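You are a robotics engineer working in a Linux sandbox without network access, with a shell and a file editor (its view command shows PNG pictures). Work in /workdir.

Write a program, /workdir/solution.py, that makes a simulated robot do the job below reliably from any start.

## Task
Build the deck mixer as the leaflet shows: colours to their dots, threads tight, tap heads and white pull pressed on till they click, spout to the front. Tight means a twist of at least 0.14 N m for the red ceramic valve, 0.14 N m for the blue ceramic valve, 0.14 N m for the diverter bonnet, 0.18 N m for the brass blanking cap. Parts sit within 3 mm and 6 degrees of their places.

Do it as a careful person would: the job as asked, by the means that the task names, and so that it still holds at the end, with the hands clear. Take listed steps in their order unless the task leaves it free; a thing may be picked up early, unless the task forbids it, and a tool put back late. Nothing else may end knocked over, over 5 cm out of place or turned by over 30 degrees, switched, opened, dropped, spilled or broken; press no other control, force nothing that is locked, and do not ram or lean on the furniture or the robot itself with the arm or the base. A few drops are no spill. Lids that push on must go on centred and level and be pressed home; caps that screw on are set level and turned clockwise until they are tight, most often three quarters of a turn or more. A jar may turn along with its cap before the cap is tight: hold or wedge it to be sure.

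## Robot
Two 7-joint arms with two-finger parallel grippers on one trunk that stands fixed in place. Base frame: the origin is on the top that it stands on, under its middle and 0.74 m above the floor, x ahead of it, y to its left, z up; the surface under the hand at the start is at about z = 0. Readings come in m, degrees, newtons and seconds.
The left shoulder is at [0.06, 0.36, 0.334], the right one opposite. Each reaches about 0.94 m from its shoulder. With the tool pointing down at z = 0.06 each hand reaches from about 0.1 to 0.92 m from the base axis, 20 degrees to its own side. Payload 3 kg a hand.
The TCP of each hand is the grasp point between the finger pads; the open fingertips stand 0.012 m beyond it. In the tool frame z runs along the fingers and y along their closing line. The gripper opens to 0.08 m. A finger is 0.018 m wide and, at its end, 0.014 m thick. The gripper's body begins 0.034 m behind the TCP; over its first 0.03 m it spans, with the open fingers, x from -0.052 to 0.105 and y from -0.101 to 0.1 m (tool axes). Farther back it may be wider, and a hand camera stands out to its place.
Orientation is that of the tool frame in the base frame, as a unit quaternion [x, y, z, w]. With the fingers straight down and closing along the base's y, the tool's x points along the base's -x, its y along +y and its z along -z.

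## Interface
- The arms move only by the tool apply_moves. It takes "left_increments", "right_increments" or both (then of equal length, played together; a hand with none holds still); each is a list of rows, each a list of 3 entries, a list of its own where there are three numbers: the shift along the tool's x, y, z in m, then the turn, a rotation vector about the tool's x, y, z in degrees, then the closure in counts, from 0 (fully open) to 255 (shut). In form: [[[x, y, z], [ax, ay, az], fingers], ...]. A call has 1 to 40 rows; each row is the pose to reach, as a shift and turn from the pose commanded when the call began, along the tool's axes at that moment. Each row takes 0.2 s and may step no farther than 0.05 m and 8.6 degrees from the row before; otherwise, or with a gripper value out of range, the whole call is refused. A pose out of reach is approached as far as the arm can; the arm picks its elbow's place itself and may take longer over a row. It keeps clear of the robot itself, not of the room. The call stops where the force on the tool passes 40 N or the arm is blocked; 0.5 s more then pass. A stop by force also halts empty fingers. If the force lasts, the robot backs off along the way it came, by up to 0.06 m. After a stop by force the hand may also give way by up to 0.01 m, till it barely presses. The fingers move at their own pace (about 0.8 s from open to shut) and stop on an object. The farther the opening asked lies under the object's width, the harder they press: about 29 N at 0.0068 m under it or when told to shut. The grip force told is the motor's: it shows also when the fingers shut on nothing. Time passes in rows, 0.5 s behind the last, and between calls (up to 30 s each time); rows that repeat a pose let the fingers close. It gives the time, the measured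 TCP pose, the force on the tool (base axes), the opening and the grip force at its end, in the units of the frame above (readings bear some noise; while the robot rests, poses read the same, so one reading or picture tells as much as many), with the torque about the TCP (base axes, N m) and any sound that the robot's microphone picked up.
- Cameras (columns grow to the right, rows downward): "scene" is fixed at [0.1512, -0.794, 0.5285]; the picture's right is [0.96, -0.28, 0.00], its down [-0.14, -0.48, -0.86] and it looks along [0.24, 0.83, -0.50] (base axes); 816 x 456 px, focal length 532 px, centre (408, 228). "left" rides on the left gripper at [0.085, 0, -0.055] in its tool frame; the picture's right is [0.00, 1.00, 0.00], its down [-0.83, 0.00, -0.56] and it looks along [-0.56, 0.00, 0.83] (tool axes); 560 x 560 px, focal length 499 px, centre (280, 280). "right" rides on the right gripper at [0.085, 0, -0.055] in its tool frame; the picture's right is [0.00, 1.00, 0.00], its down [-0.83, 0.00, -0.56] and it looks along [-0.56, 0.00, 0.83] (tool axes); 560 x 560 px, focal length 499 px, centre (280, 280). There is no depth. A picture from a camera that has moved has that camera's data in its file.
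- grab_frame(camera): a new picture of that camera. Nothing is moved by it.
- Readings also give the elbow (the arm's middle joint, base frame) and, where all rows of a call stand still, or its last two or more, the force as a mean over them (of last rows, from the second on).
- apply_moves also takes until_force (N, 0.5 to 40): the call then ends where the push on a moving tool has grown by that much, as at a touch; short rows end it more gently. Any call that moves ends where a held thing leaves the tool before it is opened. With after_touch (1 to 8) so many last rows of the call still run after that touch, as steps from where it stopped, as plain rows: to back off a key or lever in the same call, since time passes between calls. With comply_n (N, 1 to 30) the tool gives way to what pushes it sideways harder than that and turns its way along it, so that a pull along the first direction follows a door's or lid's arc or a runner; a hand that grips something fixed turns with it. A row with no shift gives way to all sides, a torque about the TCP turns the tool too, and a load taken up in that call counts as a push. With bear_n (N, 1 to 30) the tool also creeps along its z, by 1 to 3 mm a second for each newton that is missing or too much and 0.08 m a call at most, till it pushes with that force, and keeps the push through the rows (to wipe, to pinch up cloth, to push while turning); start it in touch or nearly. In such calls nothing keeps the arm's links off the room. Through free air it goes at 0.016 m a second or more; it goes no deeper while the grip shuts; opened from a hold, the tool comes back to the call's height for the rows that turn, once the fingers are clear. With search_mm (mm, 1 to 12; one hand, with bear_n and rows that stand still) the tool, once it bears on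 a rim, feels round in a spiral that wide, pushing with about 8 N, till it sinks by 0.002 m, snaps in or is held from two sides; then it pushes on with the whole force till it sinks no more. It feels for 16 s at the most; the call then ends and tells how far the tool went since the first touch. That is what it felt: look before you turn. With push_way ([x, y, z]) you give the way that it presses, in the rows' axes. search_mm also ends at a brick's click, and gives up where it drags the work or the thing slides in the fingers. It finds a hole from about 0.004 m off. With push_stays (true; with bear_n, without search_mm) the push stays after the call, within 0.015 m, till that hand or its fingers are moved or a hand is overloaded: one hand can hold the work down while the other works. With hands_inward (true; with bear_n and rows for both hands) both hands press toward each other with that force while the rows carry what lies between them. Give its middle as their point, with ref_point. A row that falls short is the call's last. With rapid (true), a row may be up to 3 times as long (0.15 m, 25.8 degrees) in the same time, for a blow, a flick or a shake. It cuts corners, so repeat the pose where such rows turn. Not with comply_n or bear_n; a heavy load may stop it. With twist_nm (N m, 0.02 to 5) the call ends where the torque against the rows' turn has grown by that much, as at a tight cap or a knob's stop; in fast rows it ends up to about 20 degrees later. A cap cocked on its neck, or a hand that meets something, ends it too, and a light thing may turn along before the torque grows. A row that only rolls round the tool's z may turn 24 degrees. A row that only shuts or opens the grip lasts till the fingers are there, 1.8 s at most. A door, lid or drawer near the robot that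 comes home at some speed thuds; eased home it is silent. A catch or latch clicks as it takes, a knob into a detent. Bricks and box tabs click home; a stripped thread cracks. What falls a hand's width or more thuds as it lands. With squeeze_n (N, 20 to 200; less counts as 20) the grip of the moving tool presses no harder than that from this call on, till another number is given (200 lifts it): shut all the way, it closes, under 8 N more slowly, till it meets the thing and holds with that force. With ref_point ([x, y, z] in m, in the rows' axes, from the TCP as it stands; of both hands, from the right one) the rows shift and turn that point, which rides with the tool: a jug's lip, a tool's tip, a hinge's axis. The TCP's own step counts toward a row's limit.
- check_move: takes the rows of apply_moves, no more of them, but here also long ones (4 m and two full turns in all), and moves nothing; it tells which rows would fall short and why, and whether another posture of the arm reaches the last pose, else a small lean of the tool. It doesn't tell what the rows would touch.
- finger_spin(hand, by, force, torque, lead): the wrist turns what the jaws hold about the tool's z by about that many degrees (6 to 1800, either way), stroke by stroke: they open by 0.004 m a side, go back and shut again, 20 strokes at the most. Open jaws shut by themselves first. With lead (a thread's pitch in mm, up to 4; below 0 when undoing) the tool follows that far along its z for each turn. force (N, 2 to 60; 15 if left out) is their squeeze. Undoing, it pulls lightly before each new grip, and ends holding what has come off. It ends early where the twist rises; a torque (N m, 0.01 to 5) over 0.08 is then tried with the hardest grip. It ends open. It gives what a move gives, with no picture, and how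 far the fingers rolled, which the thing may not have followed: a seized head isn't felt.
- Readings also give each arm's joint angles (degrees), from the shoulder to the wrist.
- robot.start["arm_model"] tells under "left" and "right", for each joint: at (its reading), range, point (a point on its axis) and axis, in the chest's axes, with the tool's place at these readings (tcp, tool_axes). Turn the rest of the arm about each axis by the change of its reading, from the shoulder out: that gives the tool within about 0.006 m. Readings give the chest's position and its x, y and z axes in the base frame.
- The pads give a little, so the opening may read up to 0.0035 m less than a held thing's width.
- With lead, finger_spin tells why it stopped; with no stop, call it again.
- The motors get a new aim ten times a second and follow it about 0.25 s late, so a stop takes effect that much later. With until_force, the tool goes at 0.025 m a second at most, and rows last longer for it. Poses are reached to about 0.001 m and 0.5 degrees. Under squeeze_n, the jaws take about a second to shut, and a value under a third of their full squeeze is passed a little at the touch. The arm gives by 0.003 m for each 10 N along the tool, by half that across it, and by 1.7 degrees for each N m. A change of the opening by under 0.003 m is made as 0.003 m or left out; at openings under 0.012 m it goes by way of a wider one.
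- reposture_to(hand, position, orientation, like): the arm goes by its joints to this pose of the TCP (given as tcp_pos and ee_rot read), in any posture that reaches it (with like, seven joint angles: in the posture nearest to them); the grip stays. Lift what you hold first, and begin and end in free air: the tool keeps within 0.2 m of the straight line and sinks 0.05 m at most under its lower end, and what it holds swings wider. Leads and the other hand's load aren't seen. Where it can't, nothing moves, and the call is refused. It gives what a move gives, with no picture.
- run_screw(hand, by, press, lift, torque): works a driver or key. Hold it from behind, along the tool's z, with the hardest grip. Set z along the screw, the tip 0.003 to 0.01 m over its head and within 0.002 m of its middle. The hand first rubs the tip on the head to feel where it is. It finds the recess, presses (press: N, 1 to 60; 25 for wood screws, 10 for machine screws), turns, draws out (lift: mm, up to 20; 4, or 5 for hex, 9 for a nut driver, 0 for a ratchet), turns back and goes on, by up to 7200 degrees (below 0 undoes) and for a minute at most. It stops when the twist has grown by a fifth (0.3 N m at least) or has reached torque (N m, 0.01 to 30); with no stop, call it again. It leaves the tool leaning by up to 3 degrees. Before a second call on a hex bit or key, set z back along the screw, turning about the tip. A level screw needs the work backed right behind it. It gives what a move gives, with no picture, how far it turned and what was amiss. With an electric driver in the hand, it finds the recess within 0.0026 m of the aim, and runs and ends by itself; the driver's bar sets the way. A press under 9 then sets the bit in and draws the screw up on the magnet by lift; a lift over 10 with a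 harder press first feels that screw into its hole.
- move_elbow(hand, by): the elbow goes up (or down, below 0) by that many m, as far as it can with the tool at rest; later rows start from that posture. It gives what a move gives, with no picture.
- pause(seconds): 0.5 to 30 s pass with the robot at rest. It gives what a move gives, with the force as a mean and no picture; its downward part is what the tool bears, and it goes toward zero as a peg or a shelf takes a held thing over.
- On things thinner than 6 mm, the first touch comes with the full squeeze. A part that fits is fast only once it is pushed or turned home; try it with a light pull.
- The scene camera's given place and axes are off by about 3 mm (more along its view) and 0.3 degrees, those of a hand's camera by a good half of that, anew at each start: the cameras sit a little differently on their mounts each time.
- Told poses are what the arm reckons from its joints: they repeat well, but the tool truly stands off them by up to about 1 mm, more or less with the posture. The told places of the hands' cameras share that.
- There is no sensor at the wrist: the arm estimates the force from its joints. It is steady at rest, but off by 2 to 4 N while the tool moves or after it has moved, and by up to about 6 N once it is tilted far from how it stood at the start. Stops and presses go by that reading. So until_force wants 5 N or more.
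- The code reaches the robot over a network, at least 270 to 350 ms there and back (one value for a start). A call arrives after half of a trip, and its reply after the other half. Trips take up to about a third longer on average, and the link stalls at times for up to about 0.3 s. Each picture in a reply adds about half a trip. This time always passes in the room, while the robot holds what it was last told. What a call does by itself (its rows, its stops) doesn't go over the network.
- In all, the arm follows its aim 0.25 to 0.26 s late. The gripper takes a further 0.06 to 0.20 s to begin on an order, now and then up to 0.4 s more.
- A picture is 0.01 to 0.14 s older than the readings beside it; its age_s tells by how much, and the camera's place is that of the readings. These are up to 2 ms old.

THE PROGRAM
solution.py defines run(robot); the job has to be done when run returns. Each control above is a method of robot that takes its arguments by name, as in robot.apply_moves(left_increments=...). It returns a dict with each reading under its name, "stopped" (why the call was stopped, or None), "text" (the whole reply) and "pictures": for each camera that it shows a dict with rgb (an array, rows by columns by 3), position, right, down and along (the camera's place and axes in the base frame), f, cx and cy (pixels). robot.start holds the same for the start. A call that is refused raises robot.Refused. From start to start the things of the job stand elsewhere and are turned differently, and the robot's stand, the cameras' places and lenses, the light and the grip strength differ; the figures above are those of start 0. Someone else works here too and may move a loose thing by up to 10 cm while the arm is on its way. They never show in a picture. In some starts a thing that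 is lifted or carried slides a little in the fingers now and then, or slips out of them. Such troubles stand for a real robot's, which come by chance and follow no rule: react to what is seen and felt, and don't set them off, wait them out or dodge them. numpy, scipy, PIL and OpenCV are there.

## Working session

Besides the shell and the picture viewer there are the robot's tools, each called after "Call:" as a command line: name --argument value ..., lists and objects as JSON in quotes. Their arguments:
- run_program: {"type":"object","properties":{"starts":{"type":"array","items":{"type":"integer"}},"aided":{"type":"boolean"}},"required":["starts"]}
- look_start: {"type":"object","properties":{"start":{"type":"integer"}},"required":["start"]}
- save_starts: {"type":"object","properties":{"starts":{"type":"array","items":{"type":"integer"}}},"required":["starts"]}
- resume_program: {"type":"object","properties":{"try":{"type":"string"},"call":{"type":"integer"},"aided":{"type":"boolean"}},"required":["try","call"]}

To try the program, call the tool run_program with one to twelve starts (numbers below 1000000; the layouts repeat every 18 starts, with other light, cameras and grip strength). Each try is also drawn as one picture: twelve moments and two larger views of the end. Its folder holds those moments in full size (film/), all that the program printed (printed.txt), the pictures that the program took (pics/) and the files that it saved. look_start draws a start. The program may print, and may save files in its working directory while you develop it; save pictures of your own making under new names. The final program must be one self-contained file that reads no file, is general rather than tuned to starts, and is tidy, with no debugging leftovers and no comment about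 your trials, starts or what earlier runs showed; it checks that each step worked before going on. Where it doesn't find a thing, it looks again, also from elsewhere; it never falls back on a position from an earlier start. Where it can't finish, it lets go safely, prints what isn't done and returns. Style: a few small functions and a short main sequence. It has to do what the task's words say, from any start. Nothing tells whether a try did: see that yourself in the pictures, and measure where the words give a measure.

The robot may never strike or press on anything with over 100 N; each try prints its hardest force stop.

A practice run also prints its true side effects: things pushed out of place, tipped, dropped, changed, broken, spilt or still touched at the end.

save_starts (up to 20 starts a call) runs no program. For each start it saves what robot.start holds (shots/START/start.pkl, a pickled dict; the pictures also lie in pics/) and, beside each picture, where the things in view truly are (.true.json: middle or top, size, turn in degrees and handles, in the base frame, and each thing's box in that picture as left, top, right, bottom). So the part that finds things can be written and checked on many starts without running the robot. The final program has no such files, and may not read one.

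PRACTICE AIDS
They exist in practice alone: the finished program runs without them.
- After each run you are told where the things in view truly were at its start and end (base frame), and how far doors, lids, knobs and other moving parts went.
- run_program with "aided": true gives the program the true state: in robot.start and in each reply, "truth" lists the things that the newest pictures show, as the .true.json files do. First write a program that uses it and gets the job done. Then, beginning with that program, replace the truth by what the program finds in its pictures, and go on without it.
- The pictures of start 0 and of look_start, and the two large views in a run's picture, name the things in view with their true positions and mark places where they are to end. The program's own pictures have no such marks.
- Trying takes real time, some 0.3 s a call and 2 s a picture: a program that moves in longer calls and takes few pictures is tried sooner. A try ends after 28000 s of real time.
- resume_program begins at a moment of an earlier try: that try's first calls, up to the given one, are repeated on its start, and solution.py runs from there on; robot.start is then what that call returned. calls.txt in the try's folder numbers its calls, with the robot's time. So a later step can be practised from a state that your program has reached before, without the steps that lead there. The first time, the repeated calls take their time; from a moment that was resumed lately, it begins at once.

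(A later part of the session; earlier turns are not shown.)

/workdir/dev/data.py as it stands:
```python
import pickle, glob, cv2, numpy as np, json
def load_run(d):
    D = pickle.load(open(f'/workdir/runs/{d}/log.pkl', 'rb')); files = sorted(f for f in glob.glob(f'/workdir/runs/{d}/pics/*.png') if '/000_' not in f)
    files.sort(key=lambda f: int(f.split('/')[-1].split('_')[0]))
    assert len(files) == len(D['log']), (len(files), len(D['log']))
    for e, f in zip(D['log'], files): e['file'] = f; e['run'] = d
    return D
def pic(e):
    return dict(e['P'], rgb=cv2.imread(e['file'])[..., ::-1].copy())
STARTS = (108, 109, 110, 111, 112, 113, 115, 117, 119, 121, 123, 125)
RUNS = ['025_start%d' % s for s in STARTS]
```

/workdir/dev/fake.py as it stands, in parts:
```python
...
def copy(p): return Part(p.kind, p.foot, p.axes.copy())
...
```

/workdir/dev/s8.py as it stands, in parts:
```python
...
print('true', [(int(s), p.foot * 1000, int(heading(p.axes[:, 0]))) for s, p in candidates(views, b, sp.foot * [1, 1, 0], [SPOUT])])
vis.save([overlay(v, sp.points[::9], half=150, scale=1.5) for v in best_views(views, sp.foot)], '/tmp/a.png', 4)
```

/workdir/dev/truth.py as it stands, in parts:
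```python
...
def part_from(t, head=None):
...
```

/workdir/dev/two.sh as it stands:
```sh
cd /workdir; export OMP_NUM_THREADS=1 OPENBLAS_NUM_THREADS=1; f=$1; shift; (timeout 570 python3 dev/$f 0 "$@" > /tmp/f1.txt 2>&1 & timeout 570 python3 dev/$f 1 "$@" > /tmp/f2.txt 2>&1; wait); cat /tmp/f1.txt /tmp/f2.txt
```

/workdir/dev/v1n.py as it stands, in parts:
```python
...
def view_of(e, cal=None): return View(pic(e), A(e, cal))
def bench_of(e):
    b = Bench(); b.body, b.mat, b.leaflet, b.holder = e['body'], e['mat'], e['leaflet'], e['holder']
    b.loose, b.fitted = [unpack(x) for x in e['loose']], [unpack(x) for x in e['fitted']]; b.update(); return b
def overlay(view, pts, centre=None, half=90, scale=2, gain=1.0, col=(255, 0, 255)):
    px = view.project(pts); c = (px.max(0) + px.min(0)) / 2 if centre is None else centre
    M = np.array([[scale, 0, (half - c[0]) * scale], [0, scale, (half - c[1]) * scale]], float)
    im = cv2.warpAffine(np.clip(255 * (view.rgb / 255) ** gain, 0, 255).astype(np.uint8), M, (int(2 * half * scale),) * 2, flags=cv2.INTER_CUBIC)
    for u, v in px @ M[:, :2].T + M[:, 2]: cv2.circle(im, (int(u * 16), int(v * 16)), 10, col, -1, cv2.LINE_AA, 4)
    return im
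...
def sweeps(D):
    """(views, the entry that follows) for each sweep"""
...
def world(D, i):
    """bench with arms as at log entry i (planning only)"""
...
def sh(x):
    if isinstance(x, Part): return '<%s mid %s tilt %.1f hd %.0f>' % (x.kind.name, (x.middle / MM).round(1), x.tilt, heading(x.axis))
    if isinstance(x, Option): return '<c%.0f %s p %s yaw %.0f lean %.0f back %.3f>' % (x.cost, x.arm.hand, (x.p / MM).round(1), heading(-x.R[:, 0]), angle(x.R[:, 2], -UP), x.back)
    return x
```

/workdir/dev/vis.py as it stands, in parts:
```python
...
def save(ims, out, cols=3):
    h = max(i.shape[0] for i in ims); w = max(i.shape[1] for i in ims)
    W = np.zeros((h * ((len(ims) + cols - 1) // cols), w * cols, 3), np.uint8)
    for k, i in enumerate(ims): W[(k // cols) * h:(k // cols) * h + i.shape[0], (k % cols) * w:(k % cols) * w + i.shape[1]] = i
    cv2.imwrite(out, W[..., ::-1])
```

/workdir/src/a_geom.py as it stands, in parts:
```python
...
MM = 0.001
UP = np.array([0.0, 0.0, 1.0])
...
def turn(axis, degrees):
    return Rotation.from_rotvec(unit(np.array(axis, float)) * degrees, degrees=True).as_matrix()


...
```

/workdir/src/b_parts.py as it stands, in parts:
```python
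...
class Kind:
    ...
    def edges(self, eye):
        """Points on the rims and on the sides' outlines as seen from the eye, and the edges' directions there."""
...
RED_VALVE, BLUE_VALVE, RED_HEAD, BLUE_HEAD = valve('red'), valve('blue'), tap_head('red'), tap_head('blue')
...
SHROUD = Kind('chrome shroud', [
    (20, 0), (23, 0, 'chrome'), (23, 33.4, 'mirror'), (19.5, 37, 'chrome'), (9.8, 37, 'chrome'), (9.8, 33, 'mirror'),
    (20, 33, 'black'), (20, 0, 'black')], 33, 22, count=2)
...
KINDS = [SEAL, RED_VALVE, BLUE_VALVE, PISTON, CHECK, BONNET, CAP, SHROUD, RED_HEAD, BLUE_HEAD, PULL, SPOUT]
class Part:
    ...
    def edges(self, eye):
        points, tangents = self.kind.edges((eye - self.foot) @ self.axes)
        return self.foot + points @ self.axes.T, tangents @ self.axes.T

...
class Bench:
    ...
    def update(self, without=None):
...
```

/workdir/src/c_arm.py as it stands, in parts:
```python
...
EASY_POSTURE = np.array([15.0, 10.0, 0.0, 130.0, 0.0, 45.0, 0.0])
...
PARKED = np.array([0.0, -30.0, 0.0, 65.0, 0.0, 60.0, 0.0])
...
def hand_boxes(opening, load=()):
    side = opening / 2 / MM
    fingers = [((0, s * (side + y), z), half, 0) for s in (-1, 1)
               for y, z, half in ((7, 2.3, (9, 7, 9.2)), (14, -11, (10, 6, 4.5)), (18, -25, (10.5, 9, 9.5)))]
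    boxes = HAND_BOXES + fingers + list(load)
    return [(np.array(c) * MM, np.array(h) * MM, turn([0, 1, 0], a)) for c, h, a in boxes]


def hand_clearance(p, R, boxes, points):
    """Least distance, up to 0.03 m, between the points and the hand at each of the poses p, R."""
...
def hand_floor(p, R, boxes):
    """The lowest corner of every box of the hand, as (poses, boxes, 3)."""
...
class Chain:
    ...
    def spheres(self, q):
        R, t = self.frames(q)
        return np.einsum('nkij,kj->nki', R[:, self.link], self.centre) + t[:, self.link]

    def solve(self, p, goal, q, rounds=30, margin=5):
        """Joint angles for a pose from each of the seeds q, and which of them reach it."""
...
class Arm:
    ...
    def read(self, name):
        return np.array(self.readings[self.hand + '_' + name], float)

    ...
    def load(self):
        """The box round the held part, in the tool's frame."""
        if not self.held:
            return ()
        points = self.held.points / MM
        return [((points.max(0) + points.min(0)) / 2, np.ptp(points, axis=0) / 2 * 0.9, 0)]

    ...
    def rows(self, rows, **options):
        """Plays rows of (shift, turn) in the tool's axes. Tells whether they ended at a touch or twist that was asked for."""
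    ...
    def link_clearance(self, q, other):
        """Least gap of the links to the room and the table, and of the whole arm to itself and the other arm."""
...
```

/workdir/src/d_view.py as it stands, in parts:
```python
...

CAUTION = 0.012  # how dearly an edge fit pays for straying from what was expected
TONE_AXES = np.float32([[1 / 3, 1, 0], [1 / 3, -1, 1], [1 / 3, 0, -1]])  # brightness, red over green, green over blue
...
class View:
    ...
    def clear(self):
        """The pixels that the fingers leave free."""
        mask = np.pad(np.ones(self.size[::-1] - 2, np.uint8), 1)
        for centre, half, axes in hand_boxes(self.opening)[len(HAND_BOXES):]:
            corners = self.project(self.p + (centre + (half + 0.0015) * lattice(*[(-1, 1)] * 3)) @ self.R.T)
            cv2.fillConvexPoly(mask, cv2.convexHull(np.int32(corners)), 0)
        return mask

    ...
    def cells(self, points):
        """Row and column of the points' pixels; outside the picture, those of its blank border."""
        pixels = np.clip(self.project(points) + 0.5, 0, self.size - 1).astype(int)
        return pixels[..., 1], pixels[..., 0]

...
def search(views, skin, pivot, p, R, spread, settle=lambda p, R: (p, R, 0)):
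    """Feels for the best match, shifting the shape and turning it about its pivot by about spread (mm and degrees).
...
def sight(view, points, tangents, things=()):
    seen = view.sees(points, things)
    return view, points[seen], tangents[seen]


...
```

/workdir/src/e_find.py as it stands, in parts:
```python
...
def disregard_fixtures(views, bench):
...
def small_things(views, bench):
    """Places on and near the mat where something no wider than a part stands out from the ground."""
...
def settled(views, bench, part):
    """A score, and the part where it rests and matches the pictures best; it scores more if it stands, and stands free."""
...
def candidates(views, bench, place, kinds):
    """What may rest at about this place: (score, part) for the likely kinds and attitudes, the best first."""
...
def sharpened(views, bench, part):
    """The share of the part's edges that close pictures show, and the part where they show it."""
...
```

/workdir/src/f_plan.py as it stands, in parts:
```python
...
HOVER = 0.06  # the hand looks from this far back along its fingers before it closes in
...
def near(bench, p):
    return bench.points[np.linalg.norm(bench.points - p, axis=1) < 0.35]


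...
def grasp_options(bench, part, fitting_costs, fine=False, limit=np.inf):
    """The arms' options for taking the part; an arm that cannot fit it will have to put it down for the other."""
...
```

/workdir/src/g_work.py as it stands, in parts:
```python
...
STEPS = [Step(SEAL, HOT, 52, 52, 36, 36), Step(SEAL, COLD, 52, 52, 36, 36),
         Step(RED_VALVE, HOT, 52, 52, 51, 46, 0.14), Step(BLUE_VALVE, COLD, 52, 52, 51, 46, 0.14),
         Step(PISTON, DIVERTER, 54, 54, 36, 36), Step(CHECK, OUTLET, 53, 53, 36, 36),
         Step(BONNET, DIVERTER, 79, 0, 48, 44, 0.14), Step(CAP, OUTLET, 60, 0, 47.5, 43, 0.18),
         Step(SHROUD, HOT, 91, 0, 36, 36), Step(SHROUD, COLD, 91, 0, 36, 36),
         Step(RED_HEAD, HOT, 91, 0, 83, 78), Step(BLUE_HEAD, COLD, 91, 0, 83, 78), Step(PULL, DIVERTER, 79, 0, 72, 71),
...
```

```bash
cd /workdir; cat > dev/s1.py <<'EOF'
exec(open('/workdir/dev/v1n.py').read())
import re, pickle
out = pickle.load(open('runs/031_start132/probe.pkl', 'rb'))
D = load_run('029_start132'); b, _ = world(D, 20); b.tree = cKDTree([[5, 5, 5]]); b.leaflet = None
base = np.array([0.06, 0.36, 0]); rows = []
for o in out:
    m = re.search(r'row 3: ([^;]*); short by ([\d.]+) m and ([\d.]+)', o['text'])
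    if not m or 'row 2' in o['text'] or 'row 1' in o['text'] or 'meet' not in m[1]: continue
    d = turn(UP, o['bearing'])[:, 0]; dist = 0.02 + float(m[2]); p = base + d * dist + UP * o['z']
    arm = b.arms[o['hand'] == 'right']; ch = arm.chain; q = o['q'][None]
    for pp, R in o['poses'][:2] + [((o['poses'][1][0] + p) / 2, o['R']), (p, o['R'])]: q, ok = ch.solve(pp, R, q, margin=1)
    if not ok[0]: continue
    if hand_floor(p, o['R'], hand_boxes(o['opening']))[0, :, 2].min() < -0.005: continue
    balls = ch.spheres(q)[0]; B = b.arms[0].chain.spheres(q if o['hand'] == 'left' else PARKED)[0]
    near_ = ch.link <= 1; far = ch.link >= 4
    G = np.linalg.norm(balls[far, None] - B[near_], axis=-1) - ch.radius[far, None] - ch.radius[near_] - 0.01
    i, j = np.unravel_index(G.argmin(), G.shape)
    rows.append((o['hand'], np.flatnonzero(far)[i], j, round(G.min() * 1000), o['bearing'], o['lean'], round(o['yaw']), o['z'], round(dist * 1000), m[1][18:], float(m[3])))
print(ch.links, len(ch.link))
import itertools
for key, g in itertools.groupby(sorted(rows, key=lambda r: r[:4]), key=lambda r: r[:3]):
    g = list(g); print(key[0], int(key[1]), int(key[2]), [r[3] for r in g], 'worst', g[-1][4:])
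EOF
python3 dev/s1.py
```

```text
21 31
left 16 0 [-50, -46, -43, 59] worst (np.int64(30), np.int64(20), 170, np.float64(0.02), 230, " the robot's body", 0.0)
left 16 2 [-45, -39, -39, -21, -21, -21, -21, -18, -18, -18, 7, 8, 17] worst (np.int64(0), np.int64(20), 125, np.float64(0.02), 237, " the robot's body", 0.0)
left 18 2 [24] worst (np.int64(60), np.int64(35), 175, np.float64(0.06), 159, " the robot's body", 0.0)
left 27 5 [-1, 1, 9] worst (np.int64(-60), np.int64(35), 0, np.float64(0.02), 156, " the robot's body", 0.0)
left 27 6 [-3, -1, 1, 3, 7] worst (np.int64(0), np.int64(20), 0, np.float64(0.02), 182, " the robot's body", 0.0)
left 28 6 [-12, -8] worst (np.int64(-60), np.int64(0), 131, np.float64(0.02), 160, " the robot's body", 0.0)
left 29 5 [8, 10, 14, 14, 14, 16, 17] worst (np.int64(-60), np.int64(48), 0, np.float64(0.12), 137, " the robot's body", 0.0)
left 29 6 [-11, -9, -9, -5, 0, 3] worst (np.int64(60), np.int64(80), -49, np.float64(0.12), 112, " the robot's body", 0.0)
left 30 5 [1, 10, 11, 12] worst (np.int64(30), np.int64(60), 0, np.float64(0.12), 121, " the robot's body", 0.0)
left 30 6 [-17, -10, -8, -7, -6, -3, -2, -2, 2, 9, 10] worst (np.int64(0), np.int64(80), 135, np.float64(0.12), 119, " the robot's body", 0.0)
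right 16 0 [-21, -20, -12, -3] worst (np.int64(-30), np.int64(0), -38, np.float64(0.02), 217, ' the other arm', 0.0)
right 17 0 [-54, -47, -25, -25, -24, -23, -2, -1, 1, 1, 13] worst (np.int64(-30), np.int64(20), -1, np.float64(0.06), 180, " the robot's body", 0.0)
right 21 5 [14] worst (np.int64(-60), np.int64(0), 182, np.float64(0.06), 199, " the robot's body", 0.0)
right 25 5 [11, 13] worst (np.int64(-60), np.int64(0), 29, np.float64(0.06), 210, " the robot's body", 0.0)
right 25 6 [-5, -5, -4, 7] worst (np.int64(-60), np.int64(20), 45, np.float64(0.02), 183, " the robot's body", 0.0)
right 27 5 [10] worst (np.int64(-60), np.int64(35), -7, np.float64(0.02), 156, " the robot's body", 0.0)
right 27 6 [-5] worst (np.int64(0), np.int64(0), 0, np.float64(0.02), 211, " the robot's body", 0.0)
right 28 6 [-8, 0, 0] worst (np.int64(-60), np.int64(20), 126, np.float64(0.02), 141, " the robot's body", 0.0)
right 29 5 [15, 16, 21, 24] worst (np.int64(-30), np.int64(48), 60, np.float64(0.12), 147, " the robot's body", 0.0)
right 29 6 [-7, -4, 3, 3, 7, 13] worst (np.int64(-30), np.int64(35), 60, np.float64(0.06), 163, " the robot's body", 0.0)
right 30 6 [-8, -7, -4, 10, 14] worst (np.int64(-60), np.int64(80), 150, np.float64(0.12), 121, " the robot's body", 0.0)
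```

```bash
cd /workdir; cat > dev/s1.py <<'EOF'
exec(open('/workdir/dev/v1n.py').read())
import collections
def why(b, o):
    cost, arm, p, R, opening, back, load, sweep = o
    poses = [(p - R[:, 2] * back * k, R) for k in (0, 0.1, 0.25, 0.5, 1)]
    gap = hand_clearance(*zip(*poses), hand_boxes(opening), near(b, p)).min()
    ch = arm.chain; q = EASY_POSTURE + np.random.default_rng(0).uniform(-1, 1, (12, 7)) * [90, 60, 110, 35, 150, 50, 130]; q[0] = EASY_POSTURE
    q, ok = ch.solve(p, R, q)
    lc = arm.link_clearance(q[ok], PARKED).max() if ok.any() else -1
    return gap, lc
for run_, i, kind in [('029_start138', 116, BLUE_HEAD), ('029_start132', 45, BLUE_VALVE)][int(sys.argv[1]):][:1]:
    D = load_run(run_); b, _ = world(D, i); part = next(x for x in b.loose if x.kind is kind); print(sh(part), [sh(x) for x in b.loose])
    b.update(without=part); res = []
    for o in grasp_options(b, part, dict.fromkeys(b.arms, 1), fine=True):
        if o.back < HOVER: res.append((*why(b, o), o))
    res.sort(key=lambda r: -min(r[0] - 0.002, r[1]))
    for g, l, o in res[:14]: print('%.1f %.1f' % (g / MM, l / MM), sh(o))
EOF
sh dev/two.sh s1.py
```

```text
<blue tap head mid [ 203.5 -366.8   19.5] tilt 0.0 hd 0> ['<swivel spout mid [ 388.6 -351.9   42.6] tilt 3.3 hd -180>', '<blue tap head mid [ 203.5 -366.8   19.5] tilt 0.0 hd 0>', '<white diverter pull mid [365.8 259.   15. ] tilt 0.0 hd 0>']
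3.9 -0.1 <c355 left p [ 203.5 -366.8   28. ] yaw 160 lean 15 back 0.036>
5.5 -0.6 <c355 left p [ 203.5 -366.8   28. ] yaw 165 lean 15 back 0.036>
6.2 -0.9 <c355 left p [ 203.5 -366.8   28. ] yaw 170 lean 15 back 0.036>
0.2 5.3 <c360 left p [ 203.5 -366.8   28. ] yaw 170 lean 20 back 0.036>
0.4 -2.4 <c355 left p [ 203.5 -366.8   28. ] yaw 155 lean 15 back 0.036>
-0.5 5.2 <c360 left p [ 203.5 -366.8   28. ] yaw 175 lean 20 back 0.036>
-1.5 -1.1 <c355 left p [ 203.5 -366.8   28. ] yaw 175 lean 15 back 0.036>
-2.1 3.7 <c360 left p [ 203.5 -366.8   28. ] yaw 165 lean 20 back 0.036>
-0.5 -4.4 <c360 left p [ 203.5 -366.8   28. ] yaw -155 lean 20 back 0.036>
-0.0 -5.0 <c355 left p [ 203.5 -366.8   28. ] yaw 150 lean 15 back 0.036>
-3.0 -2.6 <c355 left p [ 203.5 -366.8   28. ] yaw -160 lean 15 back 0.036>
-3.0 -1.8 <c360 left p [ 203.5 -366.8   28. ] yaw -160 lean 20 back 0.036>
10.5 -5.2 <c350 left p [ 203.5 -366.8   28. ] yaw 155 lean 10 back 0.036>
0.9 -5.2 <c355 left p [ 203.5 -366.8   28. ] yaw -155 lean 15 back 0.036>
<blue ceramic valve mid [178.5 358.8  21.1] tilt 87.3 hd -134> ['<swivel spout mid [ 595.2 -211.9   36.6] tilt 3.3 hd -84>', '<chrome shroud mid [201.3 268.5  24.5] tilt 0.0 hd 0>', '<chrome shroud mid [ 280.3 -144.7   24.5] tilt 0.0 hd 0>', '<blue tap head mid [ 205.3 -264.9   19.5] tilt 0.0 hd 0>', '<red tap head mid [280.1 340.6  19.5] tilt 0.0 hd 0>', '<brass blanking cap mid [ 409.5 -123.    16.4] tilt 0.0 hd 0>', '<blue ceramic valve mid [178.5 358.8  21.1] tilt 87.3 hd -134>', '<diverter bonnet mid [461.9 326.2   8.1] tilt 0.0 hd 0>', '<white diverter pull mid [365.2 360.4  15. ] tilt 0.0 hd 0>', '<green check valve mid [382.4  91.2  18. ] tilt 0.0 hd 0>', '<diverter piston mid [325.4 223.3  27.5] tilt 0.0 hd 0>']
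-10.3 -13.8 <c856 left p [178.5 358.8  21.9] yaw -8 lean 48 back 0.036>
-10.3 -13.9 <c856 right p [178.5 358.8  21.9] yaw -8 lean 48 back 0.036>
-2.5 -14.0 <c796 left p [179.5 359.9  21.9] yaw 10 lean 48 back 0.036>
-10.2 -16.5 <c838 left p [178.5 358.8  21.9] yaw -14 lean 48 back 0.036>
-10.2 -17.0 <c838 right p [178.5 358.8  21.9] yaw -14 lean 48 back 0.036>
-5.3 -17.4 <c832 right p [178.5 358.8  21.7] yaw 172 lean 24 back 0.036>
4.3 -17.5 <c778 left p [179.5 359.9  21.9] yaw 16 lean 48 back 0.036>
2.6 -17.9 <c772 right p [179.5 359.9  21.7] yaw -170 lean 24 back 0.036>
-10.3 -20.1 <c820 left p [178.5 358.8  21.9] yaw -20 lean 48 back 0.036>
-10.3 -20.2 <c820 right p [178.5 358.8  21.9] yaw -20 lean 48 back 0.036>
-5.0 -20.5 <c814 right p [178.5 358.8  21.7] yaw 166 lean 24 back 0.036>
11.5 -20.5 <c760 left p [179.5 359.9  21.9] yaw 22 lean 48 back 0.036>
8.4 -21.0 <c754 right p [179.5 359.9  21.7] yaw -164 lean 24 back 0.036>
8.3 -22.7 <c766 right p [179.5 359.9  22.1] yaw 16 lean 36 back 0.036>
```

```bash
cd /workdir; cat > dev/s1.py <<'EOF'
exec(open('/workdir/dev/v1n.py').read())
def plan_rgb(views, z=0.0, X=(-0.12, 0.8), Y=(-1.0, 1.0), res=0.002):
    P = np.stack(np.meshgrid(np.arange(*X, res), np.arange(*Y, res), z, indexing='ij'), -1)[:, :, 0]
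    acc, n = 0, 0
    for v in views:
        c = v.cells(P); w = v.clear[c].astype(np.float32); acc = acc + v.rgb[c] * w[..., None]; n = n + w
    return (acc / np.maximum(n, 1)[..., None]).astype(np.uint8)[::-1, ::-1].copy()
ims = []
for r, k in (('029_start136', 2), ('029_start139', 1), ('029_start132', 1)):
    D = load_run(r); S = list(sweeps(D)); i, views = S[k]; im = plan_rgb(views); print(r, i, D['log'][i]['mat'][0])
    for x in np.arange(-0.1, 0.8, 0.1): cv2.putText(im, '%.1f' % x, (0, int((0.8 - x) / 0.002)), 0, 0.4, (255, 255, 0))
    for y in np.arange(-0.9, 1, 0.1): cv2.putText(im, '%.1f' % y, (int((1 - y) / 0.002), 10), 0, 0.4, (255, 255, 0))
    ims.append(im)
vis.save(ims, '/tmp/a.png', 1)
EOF
python3 dev/s1.py
```

```text
029_start136 100 [ 0.34 -0.09  0.  ]
029_start139 107 [ 0.34 -0.19  0.  ]
029_start132 41 [0.3  0.06 0.  ]
```

View /tmp/a.png

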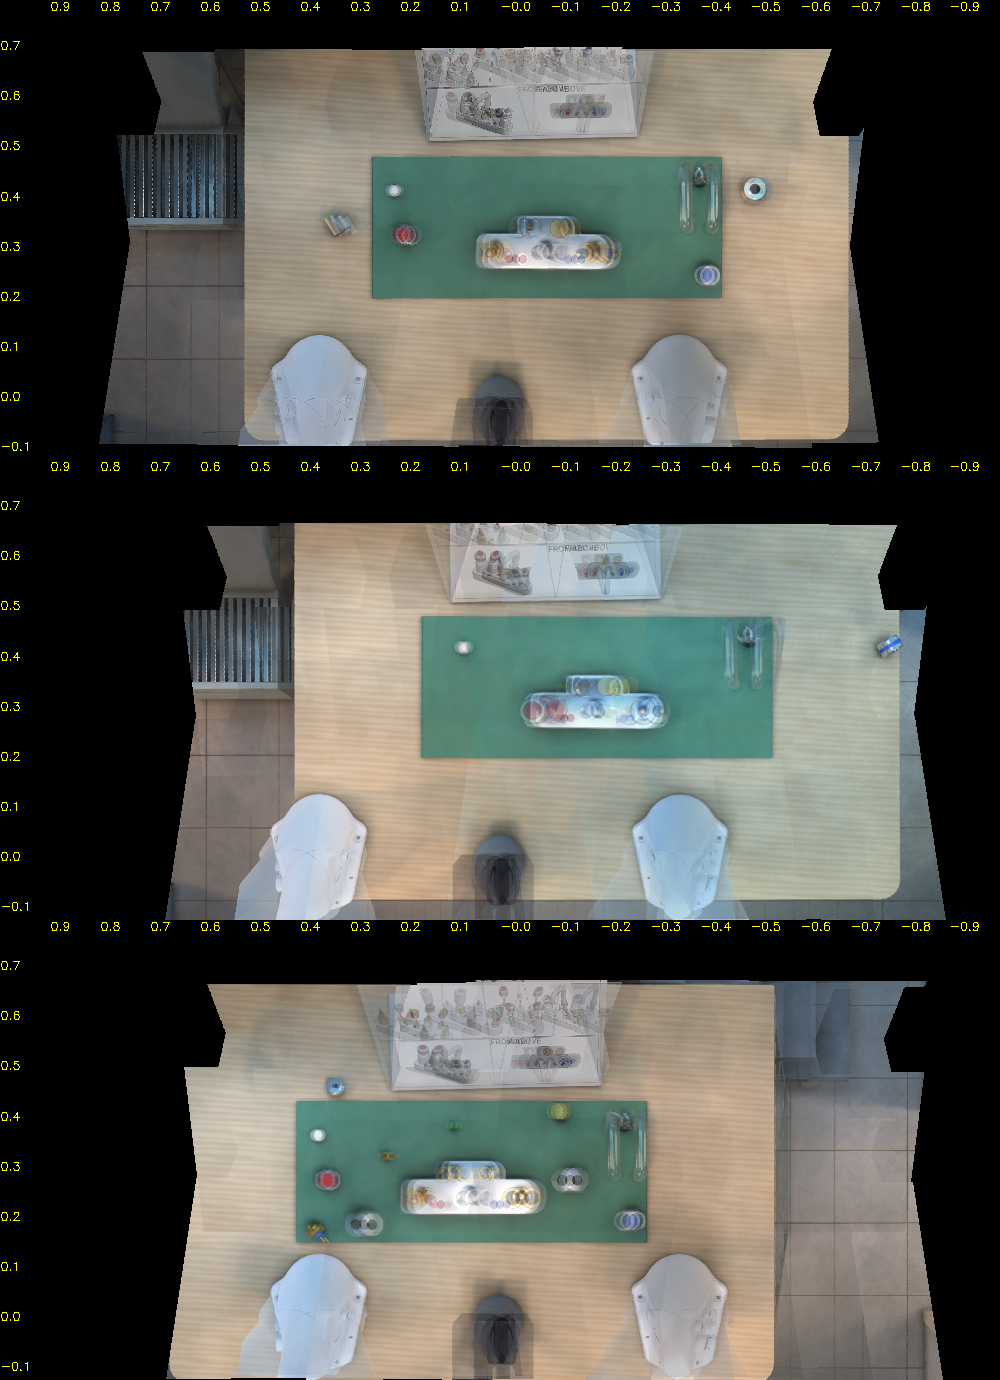

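```bash
cd /workdir; cat > dev/s1.py <<'EOF'
exec(open('/workdir/dev/v1n.py').read())
for r, k in ((('029_start136', 2), ('029_start136', 3)), (('029_start132', 1), ('029_start138', 2)))[int(sys.argv[1])]:
    D = load_run(r); S = list(sweeps(D)); i, views = S[k]; b = bench_of(D['log'][i]); step = D['log'][i]['step']
    wanted = [s.kind for s in STEPS[len(b.fitted):]]; kinds = [k for k in KINDS if k in wanted]
    disregard_fixtures(views, b); print(r, i, len(wanted))
    for place in small_things(views, b):
        c = candidates(views, b, place, kinds)
        print('  ', (place[:2] / MM).round(), [(int(s), sh(p)) for s, p in c[:2]])
EOF
sh dev/two.sh s1.py | cut -c1-220
```

```text
029_start136 100 6
   [328. 190.] [(5093, '<red tap head mid [328.6 190.   19.5] tilt 0.0 hd 0>')]
   [ 414. -508.] [(5629, '<chrome shroud mid [ 413.6 -507.6   18.5] tilt 0.0 hd 0>')]
   [ 254. -414.] [(5445, '<blue tap head mid [ 254.1 -414.3   19.5] tilt 0.0 hd 0>')]
   [350. 314.] [(3675, '<red tap head mid [351.7 316.1  13.4] tilt 180.0 hd 0>'), (3624, '<blue tap head mid [351.7 316.2  13.4] tilt 180.0 hd 0>')]
   [414. 210.] [(2340, '<white diverter pull mid [414.2 210.4  15. ] tilt 0.0 hd 0>'), (2123, '<white diverter pull mid [413.4 210.2  15. ] tilt 180.0 hd 0>')]
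   [ 432. -396.] [(5326, '<swivel spout mid [ 438.2 -401.3   42.6] tilt 3.3 hd -179>')]
   [658. 264.] [(878, '<chrome shroud mid [672.6 278.3  28.1] tilt 68.3 hd 67>'), (711, '<chrome shroud mid [673.1 285.2  29.5] tilt 47.8 hd -79>')]
   [658. 332.] [(941, '<chrome shroud mid [650.7 323.7  24.6] tilt 84.5 hd 78>'), (918, '<chrome shroud mid [652.5 319.9  25.9] tilt 79.4 hd -73>')]
   [32. 82.] []
   [210. 120.] []
   [210.  58.] []
   [210. 180.] []
   [ 262. -148.] [(364, '<red tap head mid [ 272.2 -127.3   27.5] tilt 98.2 hd 6>'), (-74, '<blue tap head mid [ 269.2 -173.6   28.3] tilt 108.3 hd 7>')]
   [ 294. -440.] []
   [262. -10.] [(652, '<blue tap head mid [274.4   2.4  27.3] tilt 91.2 hd 6>'), (460, '<red tap head mid [273.2  -2.6  27.5] tilt 98.0 hd 6>')]
   [ 68. 452.] [(3159, '<blue tap head mid [ 57.  432.2  13.4] tilt 0.0 hd 0>'), (1516, '<blue tap head mid [ 54.9 433.8  22.5] tilt 116.5 hd -80>')]
   [314.  40.] [(787, '<blue tap head mid [311.9  21.9  29.2] tilt 62.7 hd -116>'), (766, '<blue tap head mid [309.9  25.6  27.8] tilt 80.2 hd -108>')]
   [262. -84.] [(539, '<blue tap head mid [273.4 -70.6  27.3] tilt 89.0 hd -1>'), (478, '<red tap head mid [272.6 -70.6  27.1] tilt 90.5 hd -2>')]
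   [ 656. -282.] [(2041, '<blue tap head mid [ 661.3 -265.4   13.4] tilt 0.0 hd 0>'), (1263, '<blue tap head mid [ 659.2 -272.9   21.8] tilt 101.8 hd 141>')]
   [  70. -268.] [(2776, '<blue tap head mid [  54.5 -297.6   13.4] tilt 0.0 hd 0>'), (868, '<blue tap head mid [  50.7 -297.3   17. ] tilt 163.8 hd -56>')]
   [476.  12.] []
   [210. -32.] []
   [ 208. -324.] []
   [ 280. -514.] []
   [ 210. -360.] []
   [ 260. -192.] [(465, '<blue tap head mid [ 271.6 -177.    27.6] tilt 98.4 hd 4>'), (415, '<red tap head mid [ 272.8 -180.4   27.6] tilt 99.6 hd 3>')]
   [364. 258.] []
029_start136 119 6
   [328. 190.] [(5094, '<red tap head mid [328.7 190.5  19.5] tilt 0.0 hd 0>')]
   [350. 314.] [(3553, '<red tap head mid [351.5 314.2  13.4] tilt 180.0 hd 0>'), (3510, '<blue tap head mid [350.5 315.5  13.4] tilt 180.0 hd 0>')]
   [ 416. -508.] [(5958, '<chrome shroud mid [ 412.7 -507.2   18.5] tilt 0.0 hd 0>'), (3609, '<blue tap head mid [ 416.3 -507.3   13.4] tilt 180.0 hd 0>')]
   [ 254. -414.] [(5539, '<blue tap head mid [ 254.1 -414.4   19.5] tilt 0.0 hd 0>')]
   [414. 210.] [(2310, '<white diverter pull mid [414. 210.  15.] tilt 0.0 hd 0>'), (2075, '<white diverter pull mid [413.6 210.2  15. ] tilt 180.0 hd 0>')]
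   [ 434. -400.] [(6191, '<swivel spout mid [ 436.8 -400.9   42.6] tilt 3.3 hd -180>')]
   [658. 258.] [(977, '<chrome shroud mid [674.6 278.4  29.5] tilt 54.8 hd -80>'), (817, '<chrome shroud mid [682.9 268.5  24.2] tilt 94.9 hd 105>')]
   [658. 456.] [(1611, '<chrome shroud mid [659.6 470.5  22.9] tilt 89.9 hd 93>'), (1576, '<chrome shroud mid [675.3 471.1  29.4] tilt 55.6 hd -56>')]
   [ 386. -402.] []
   [ 406. -448.] []
   [312.  40.] [(713, '<blue tap head mid [314.4  20.4  28.4] tilt 77.1 hd -141>'), (674, '<blue tap head mid [310.1  24.9  27.7] tilt 82.1 hd -91>')]
   [ 68. 450.] [(3382, '<blue tap head mid [ 59.3 431.2  13.4] tilt 0.0 hd 0>'), (2154, '<blue tap head mid [ 64.1 428.5  21.4] tilt 85.5 hd -73>')]
   [ 440. -448.] []
   [ 342. -444.] []
   [476. 210.] []
   [210.  58.] []
   [28. 76.] []
   [648. 330.] [(1126, '<chrome shroud mid [662.9 331.4  24.7] tilt 84.5 hd 99>'), (494, '<chrome shroud mid [665.3 328.8  24.9] tilt 98.2 hd -66>')]
   [476. 158.] []
   [210. -46.] []
   [ 590. -286.] [(913, '<blue tap head mid [ 595.9 -274.3   21. ] tilt 89.2 hd 87>'), (740, '<red tap head mid [ 581.4 -274.2   21.2] tilt 89.8 hd 90>')]
   [658. 374.] [(969, '<chrome shroud mid [667.6 376.4  25.7] tilt 79.9 hd 68>'), (842, '<chrome shroud mid [669.2 387.8  29.5] tilt 50.6 hd -75>')]
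   [  68. -268.] [(2860, '<blue tap head mid [  60.4 -288.9   13.4] tilt 0.0 hd 0>'), (2480, '<blue tap head mid [  55.1 -300.7   22.3] tilt 78.0 hd 32>')]
   [ 644. -308.] []
   [210. 140.] []
   [208.  12.] []
   [474.  40.] []
   [ 210. -198.] []
   [210. 236.] []
   [ 260. -136.] [(198, '<blue tap head mid [ 271.5 -133.2   28.1] tilt 105.3 hd -8>'), (152, '<red tap head mid [ 271.4 -134.6   28.2] tilt 105.2 hd -5>')]
   [476. -22.] []
   [ 476. -250.] []
   [366. 256.] []
   [262. -16.] [(285, '<red tap head mid [270.9 -21.8  28.2] tilt 106.7 hd -4>'), (250, '<blue tap head mid [271.6 -14.3  28.4] tilt 108.0 hd 0>')]
   [262. -56.] [(480, '<red tap head mid [271.8 -48.6  27.4] tilt 97.3 hd -3>'), (467, '<blue tap head mid [272.3 -47.4  27.5] tilt 96.8 hd 1>')]
   [ 210. -162.] []
   [ 380. -356.] []
   [292. 260.] []
   [448. 256.] []
   [ 210. -116.] []
   [ 210. -318.] []
   [250. 260.] []
029_start132 41 11
   [280. 340.] [(5514, '<red tap head mid [280.  340.6  19.5] tilt 0.0 hd 0>')]
   [182. 364.] [(3534, '<blue ceramic valve mid [177.8 358.7  22.6] tilt 81.1 hd -131>'), (3454, '<blue ceramic valve mid [178.1 359.   20.1] tilt 91.5 hd -134>')]
   [460. 326.] [(3248, '<diverter bonnet mid [461.4 325.9   8.1] tilt 0.0 hd 0>')]
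   [ 410. -122.] [(4274, '<brass blanking cap mid [ 409.9 -122.8   16.4] tilt 0.0 hd 0>'), (3806, '<brass blanking cap mid [ 409.9 -123.3   16.4] tilt 180.0 hd 0>')]
   [ 280. -144.] [(7134, '<chrome shroud mid [ 281.1 -144.5   24.5] tilt 0.0 hd 0>')]
   [ 206. -266.] [(5598, '<blue tap head mid [ 205.4 -265.4   19.5] tilt 0.0 hd 0>')]
   [366. 360.] [(2270, '<white diverter pull mid [365.5 360.5  15. ] tilt 0.0 hd 0>'), (2103, '<white diverter pull mid [365.1 360.5  15. ] tilt 180.0 hd 0>')]
   [ 386. -242.] [(5210, '<swivel spout mid [ 389.7 -249.5   42.6] tilt 3.3 hd -180>')]
   [196. 270.] [(7009, '<chrome shroud mid [201.5 267.8  24.5] tilt 0.0 hd 0>')]
   [382.  92.] [(1293, '<green check valve mid [382.7  91.6  18. ] tilt 0.0 hd 0>')]
   [326. 224.] [(1040, '<diverter piston mid [324.9 223.1  27.5] tilt 0.0 hd 0>')]
   [22. 50.] [(1367, '<red tap head mid [ 1.8 34.1 13.4] tilt 0.0 hd 0>'), (1236, '<chrome shroud mid [11.  39.2 18.5] tilt 0.0 hd 0>')]
   [ 10. -48.] [(1331, '<red tap head mid [ 13.8 -29.3  13.4] tilt 0.0 hd 0>'), (1007, '<red tap head mid [  3.8 -35.7  13.4] tilt 180.0 hd 0>')]
   [210.  42.] [(1046, '<blue ceramic valve mid [226.6  63.5  21.7] tilt 84.5 hd -97>'), (720, '<blue ceramic valve mid [229.1  51.   20.1] tilt 93.9 hd 101>')]
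   [ 304. -230.] []
   [ 304. -274.] []
   [ 334. -278.] []
   [ 338. -230.] []
   [164. -66.] []
   [ 160. -174.] []
   [ 70. 450.] [(3458, '<blue tap head mid [ 61.7 431.6  13.4] tilt 0.0 hd 0>'), (1822, '<blue tap head mid [ 58.7 434.7  21.5] tilt 98.1 hd -79>')]
   [164.  10.] []
   [ 164. -120.] []
   [212. -40.] [(963, '<brass blanking cap mid [233.6 -19.3  24.5] tilt 107.8 hd 161>'), (914, '<brass blanking cap mid [235.6 -21.6  25.3] tilt 68.1 hd 17>')]
   [164. 106.] []
   [428. 384.] []
   [162. 158.] []
   [262. 192.] [(753, '<brass blanking cap mid [263.2 173.8  24.7] tilt 112.2 hd 80>'), (692, '<blue ceramic valve mid [256.8 178.6  26.8] tilt 58.5 hd 154>')]
   [492. 478.] [(658, '<diverter bonnet mid [502.8 474.3  17.2] tilt 132.9 hd 171>'), (597, '<diverter bonnet mid [497.5 475.   18.7] tilt 65.0 hd -5>')]
   [212. 146.] [(753, '<blue ceramic valve mid [230.8 131.1  28.5] tilt 0.0 hd 0>'), (665, '<blue ceramic valve mid [226.  159.9  18.2] tilt 113.4 hd -101>')]
   [162. 224.] []
   [108. -50.] []
   [  70. -266.] [(2335, '<blue tap head mid [  58.  -287.    13.4] tilt 0.0 hd 0>'), (1437, '<blue ceramic valve mid [  47.1 -286.2   22.5] tilt 0.0 hd 0>')]
   [530. 226.] [(1608, '<brass blanking cap mid [522.5 197.1  10.4] tilt 0.0 hd 0>'), (1515, '<blue tap head mid [527.3 209.7  13.4] tilt 0.0 hd 0>')]
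   [428. 244.] []
   [318.  70.] [(2084, '<blue tap head mid [298.2  62.8  19.5] tilt 0.0 hd 0>'), (1140, '<blue tap head mid [307.7  56.3  27.2] tilt 88.6 hd 180>')]
   [428. -50.] []
   [426. 204.] []
   [428. -12.] []
   [362. 404.] []
   [490. 224.] [(2228, '<brass blanking cap mid [480.4 200.   10.4] tilt 0.0 hd 0>'), (2013, '<brass blanking cap mid [470.8 197.8  16.6] tilt 90.0 hd 147>')]
   [244. -84.] [(821, '<blue ceramic valve mid [248.9 -65.   20.2] tilt 92.7 hd -7>'), (790, '<blue ceramic valve mid [246.  -65.5  20.2] tilt 91.2 hd -172>')]
   [  70. -450.] [(2504, '<brass blanking cap mid [  63.  -415.2   10.4] tilt 0.0 hd 0>'), (2307, '<brass blanking cap mid [  73.8 -418.6   16.2] tilt 23.8 hd 20>')]
   [316. 404.] []
   [ 586. -216.] [(2467, '<blue tap head mid [ 600.3 -192.1   13.4] tilt 0.0 hd 0>'), (1589, '<blue tap head mid [ 591.5 -196.9   23.1] tilt 65.0 hd 96>')]
029_start138 120 3
   [ 204. -366.] [(5567, '<blue tap head mid [ 203.1 -365.9   19.5] tilt 0.0 hd 0>')]
   [366. 260.] [(2208, '<white diverter pull mid [365.9 259.2  15. ] tilt 0.0 hd 0>'), (2005, '<white diverter pull mid [365.6 259.1  15. ] tilt 180.0 hd 0>')]
   [ 384. -354.] [(7098, '<swivel spout mid [ 386.7 -351.6   42.6] tilt 3.3 hd -179>')]
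   [  8. -48.] [(1219, '<swivel spout mid [ -2.1 -37.8  36.6] tilt 3.3 hd 136>'), (1050, '<blue tap head mid [  4.8 -31.8  13.4] tilt 0.0 hd 0>')]
   [20. 50.] [(928, '<blue tap head mid [ 0.9 34.6 13.4] tilt 180.0 hd 0>'), (601, '<blue tap head mid [ 8.3 32.9 22.3] tilt 77.5 hd -83>')]
   [210. -88.] [(739, '<blue tap head mid [222.8 -87.7  27.1] tilt 90.2 hd 1>')]
   [  66. -452.] [(2021, '<blue tap head mid [  58.2 -434.    13.4] tilt 0.0 hd 0>'), (1561, '<blue tap head mid [  63.3 -429.6   21. ] tilt 90.2 hd -10>')]
   [ 276. -394.] []
   [318. -64.] [(1777, '<blue tap head mid [299.5 -41.4  19.5] tilt 0.0 hd 0>'), (1433, '<blue tap head mid [308.2 -44.   27.1] tilt 86.2 hd -175>')]
   [ 290. -312.] []
   [ 394. -394.] []
   [264.  90.] []
   [ 68. 266.] [(2539, '<blue tap head mid [ 58.7 285.7  13.4] tilt 0.0 hd 0>'), (2055, '<blue tap head mid [ 65.9 291.5  21.3] tilt 85.8 hd -4>')]
   [212.  24.] [(598, '<blue tap head mid [228.8  12.2  27.5] tilt 83.9 hd -7>')]
   [212.  -2.] [(760, '<blue tap head mid [227.9   7.3  27.3] tilt 84.5 hd 2>')]
   [ 158. -308.] []
   [ 614. -264.] [(3687, '<swivel spout mid [ 597.9 -265.7   36.6] tilt 3.3 hd -95>'), (2631, '<blue tap head mid [ 621.1 -244.2   13.4] tilt 0.0 hd 0>')]
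   [ 72. 452.] [(3247, '<blue tap head mid [ 58.9 419.1  13.4] tilt 0.0 hd 0>'), (1027, '<blue tap head mid [ 52.4 421.   16.8] tilt 164.5 hd -55>')]
   [432. 284.] []
   [164. -22.] []
   [ 164. -158.] []
   [166.  40.] []
   [560. 172.] [(2860, '<swivel spout mid [566.3 158.9  36.6] tilt 3.3 hd 60>'), (1930, '<blue tap head mid [548.  151.   13.4] tilt 0.0 hd 0>')]
   [ 164. -108.] []
   [332. 306.] []
   [264. 308.] []
   [412. 304.] []
   [392. 304.] []
```

```bash
cd /workdir; cat > dev/s1.py <<'EOF'
exec(open('/workdir/dev/v1n.py').read())
D = load_run('029_start136'); E = D['log'][94:97]; views = [view_of(e) for e in E]; b = bench_of(E[0])
part = [x for x in b.loose if x.kind is SHROUD and x.lies][0]; print(sh(part))
t = [t for t in E[0]['truth'] if t['name'] == 'chrome shroud'][0]; true = part_from(t); print(sh(true))
disregard_fixtures(views, b)
print('expected', sharpened(views, b, part)[0], 'true', sharpened(views, b, true)[0], sh(sharpened(views, b, true)[1]), settled(views, b, true)[0], sh(settled(views, b, true)[1]))
for s, o in candidates(views, b, part.middle * [1, 1, 0], [SHROUD]): m, oo = sharpened(views, b, o); print(int(s), sh(o), m, sh(oo))
ims = [v.rgb for v in views] + [overlay(v, sight(v, *true.edges(v.eye), [true])[1], half=140) for v in views]
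vis.save(ims, '/tmp/a.png', 3)
EOF
python3 dev/s1.py
```

```text
<chrome shroud mid [365.1 315.5  23. ] tilt 90.0 hd 31>
<chrome shroud mid [351. 319.  23.] tilt 90.0 hd 33>
expected 0.08317423 true 0.6858362 <chrome shroud mid [350.2 318.8  23.3] tilt 90.2 hd 33> 2218.2460016053615 <chrome shroud mid [349.  321.7  23.1] tilt 89.5 hd 6>
4703 <chrome shroud mid [347.7 316.8  18.5] tilt 0.0 hd 0> 0.17314002 <chrome shroud mid [347.3 315.8  18.5] tilt 0.0 hd 0>
```

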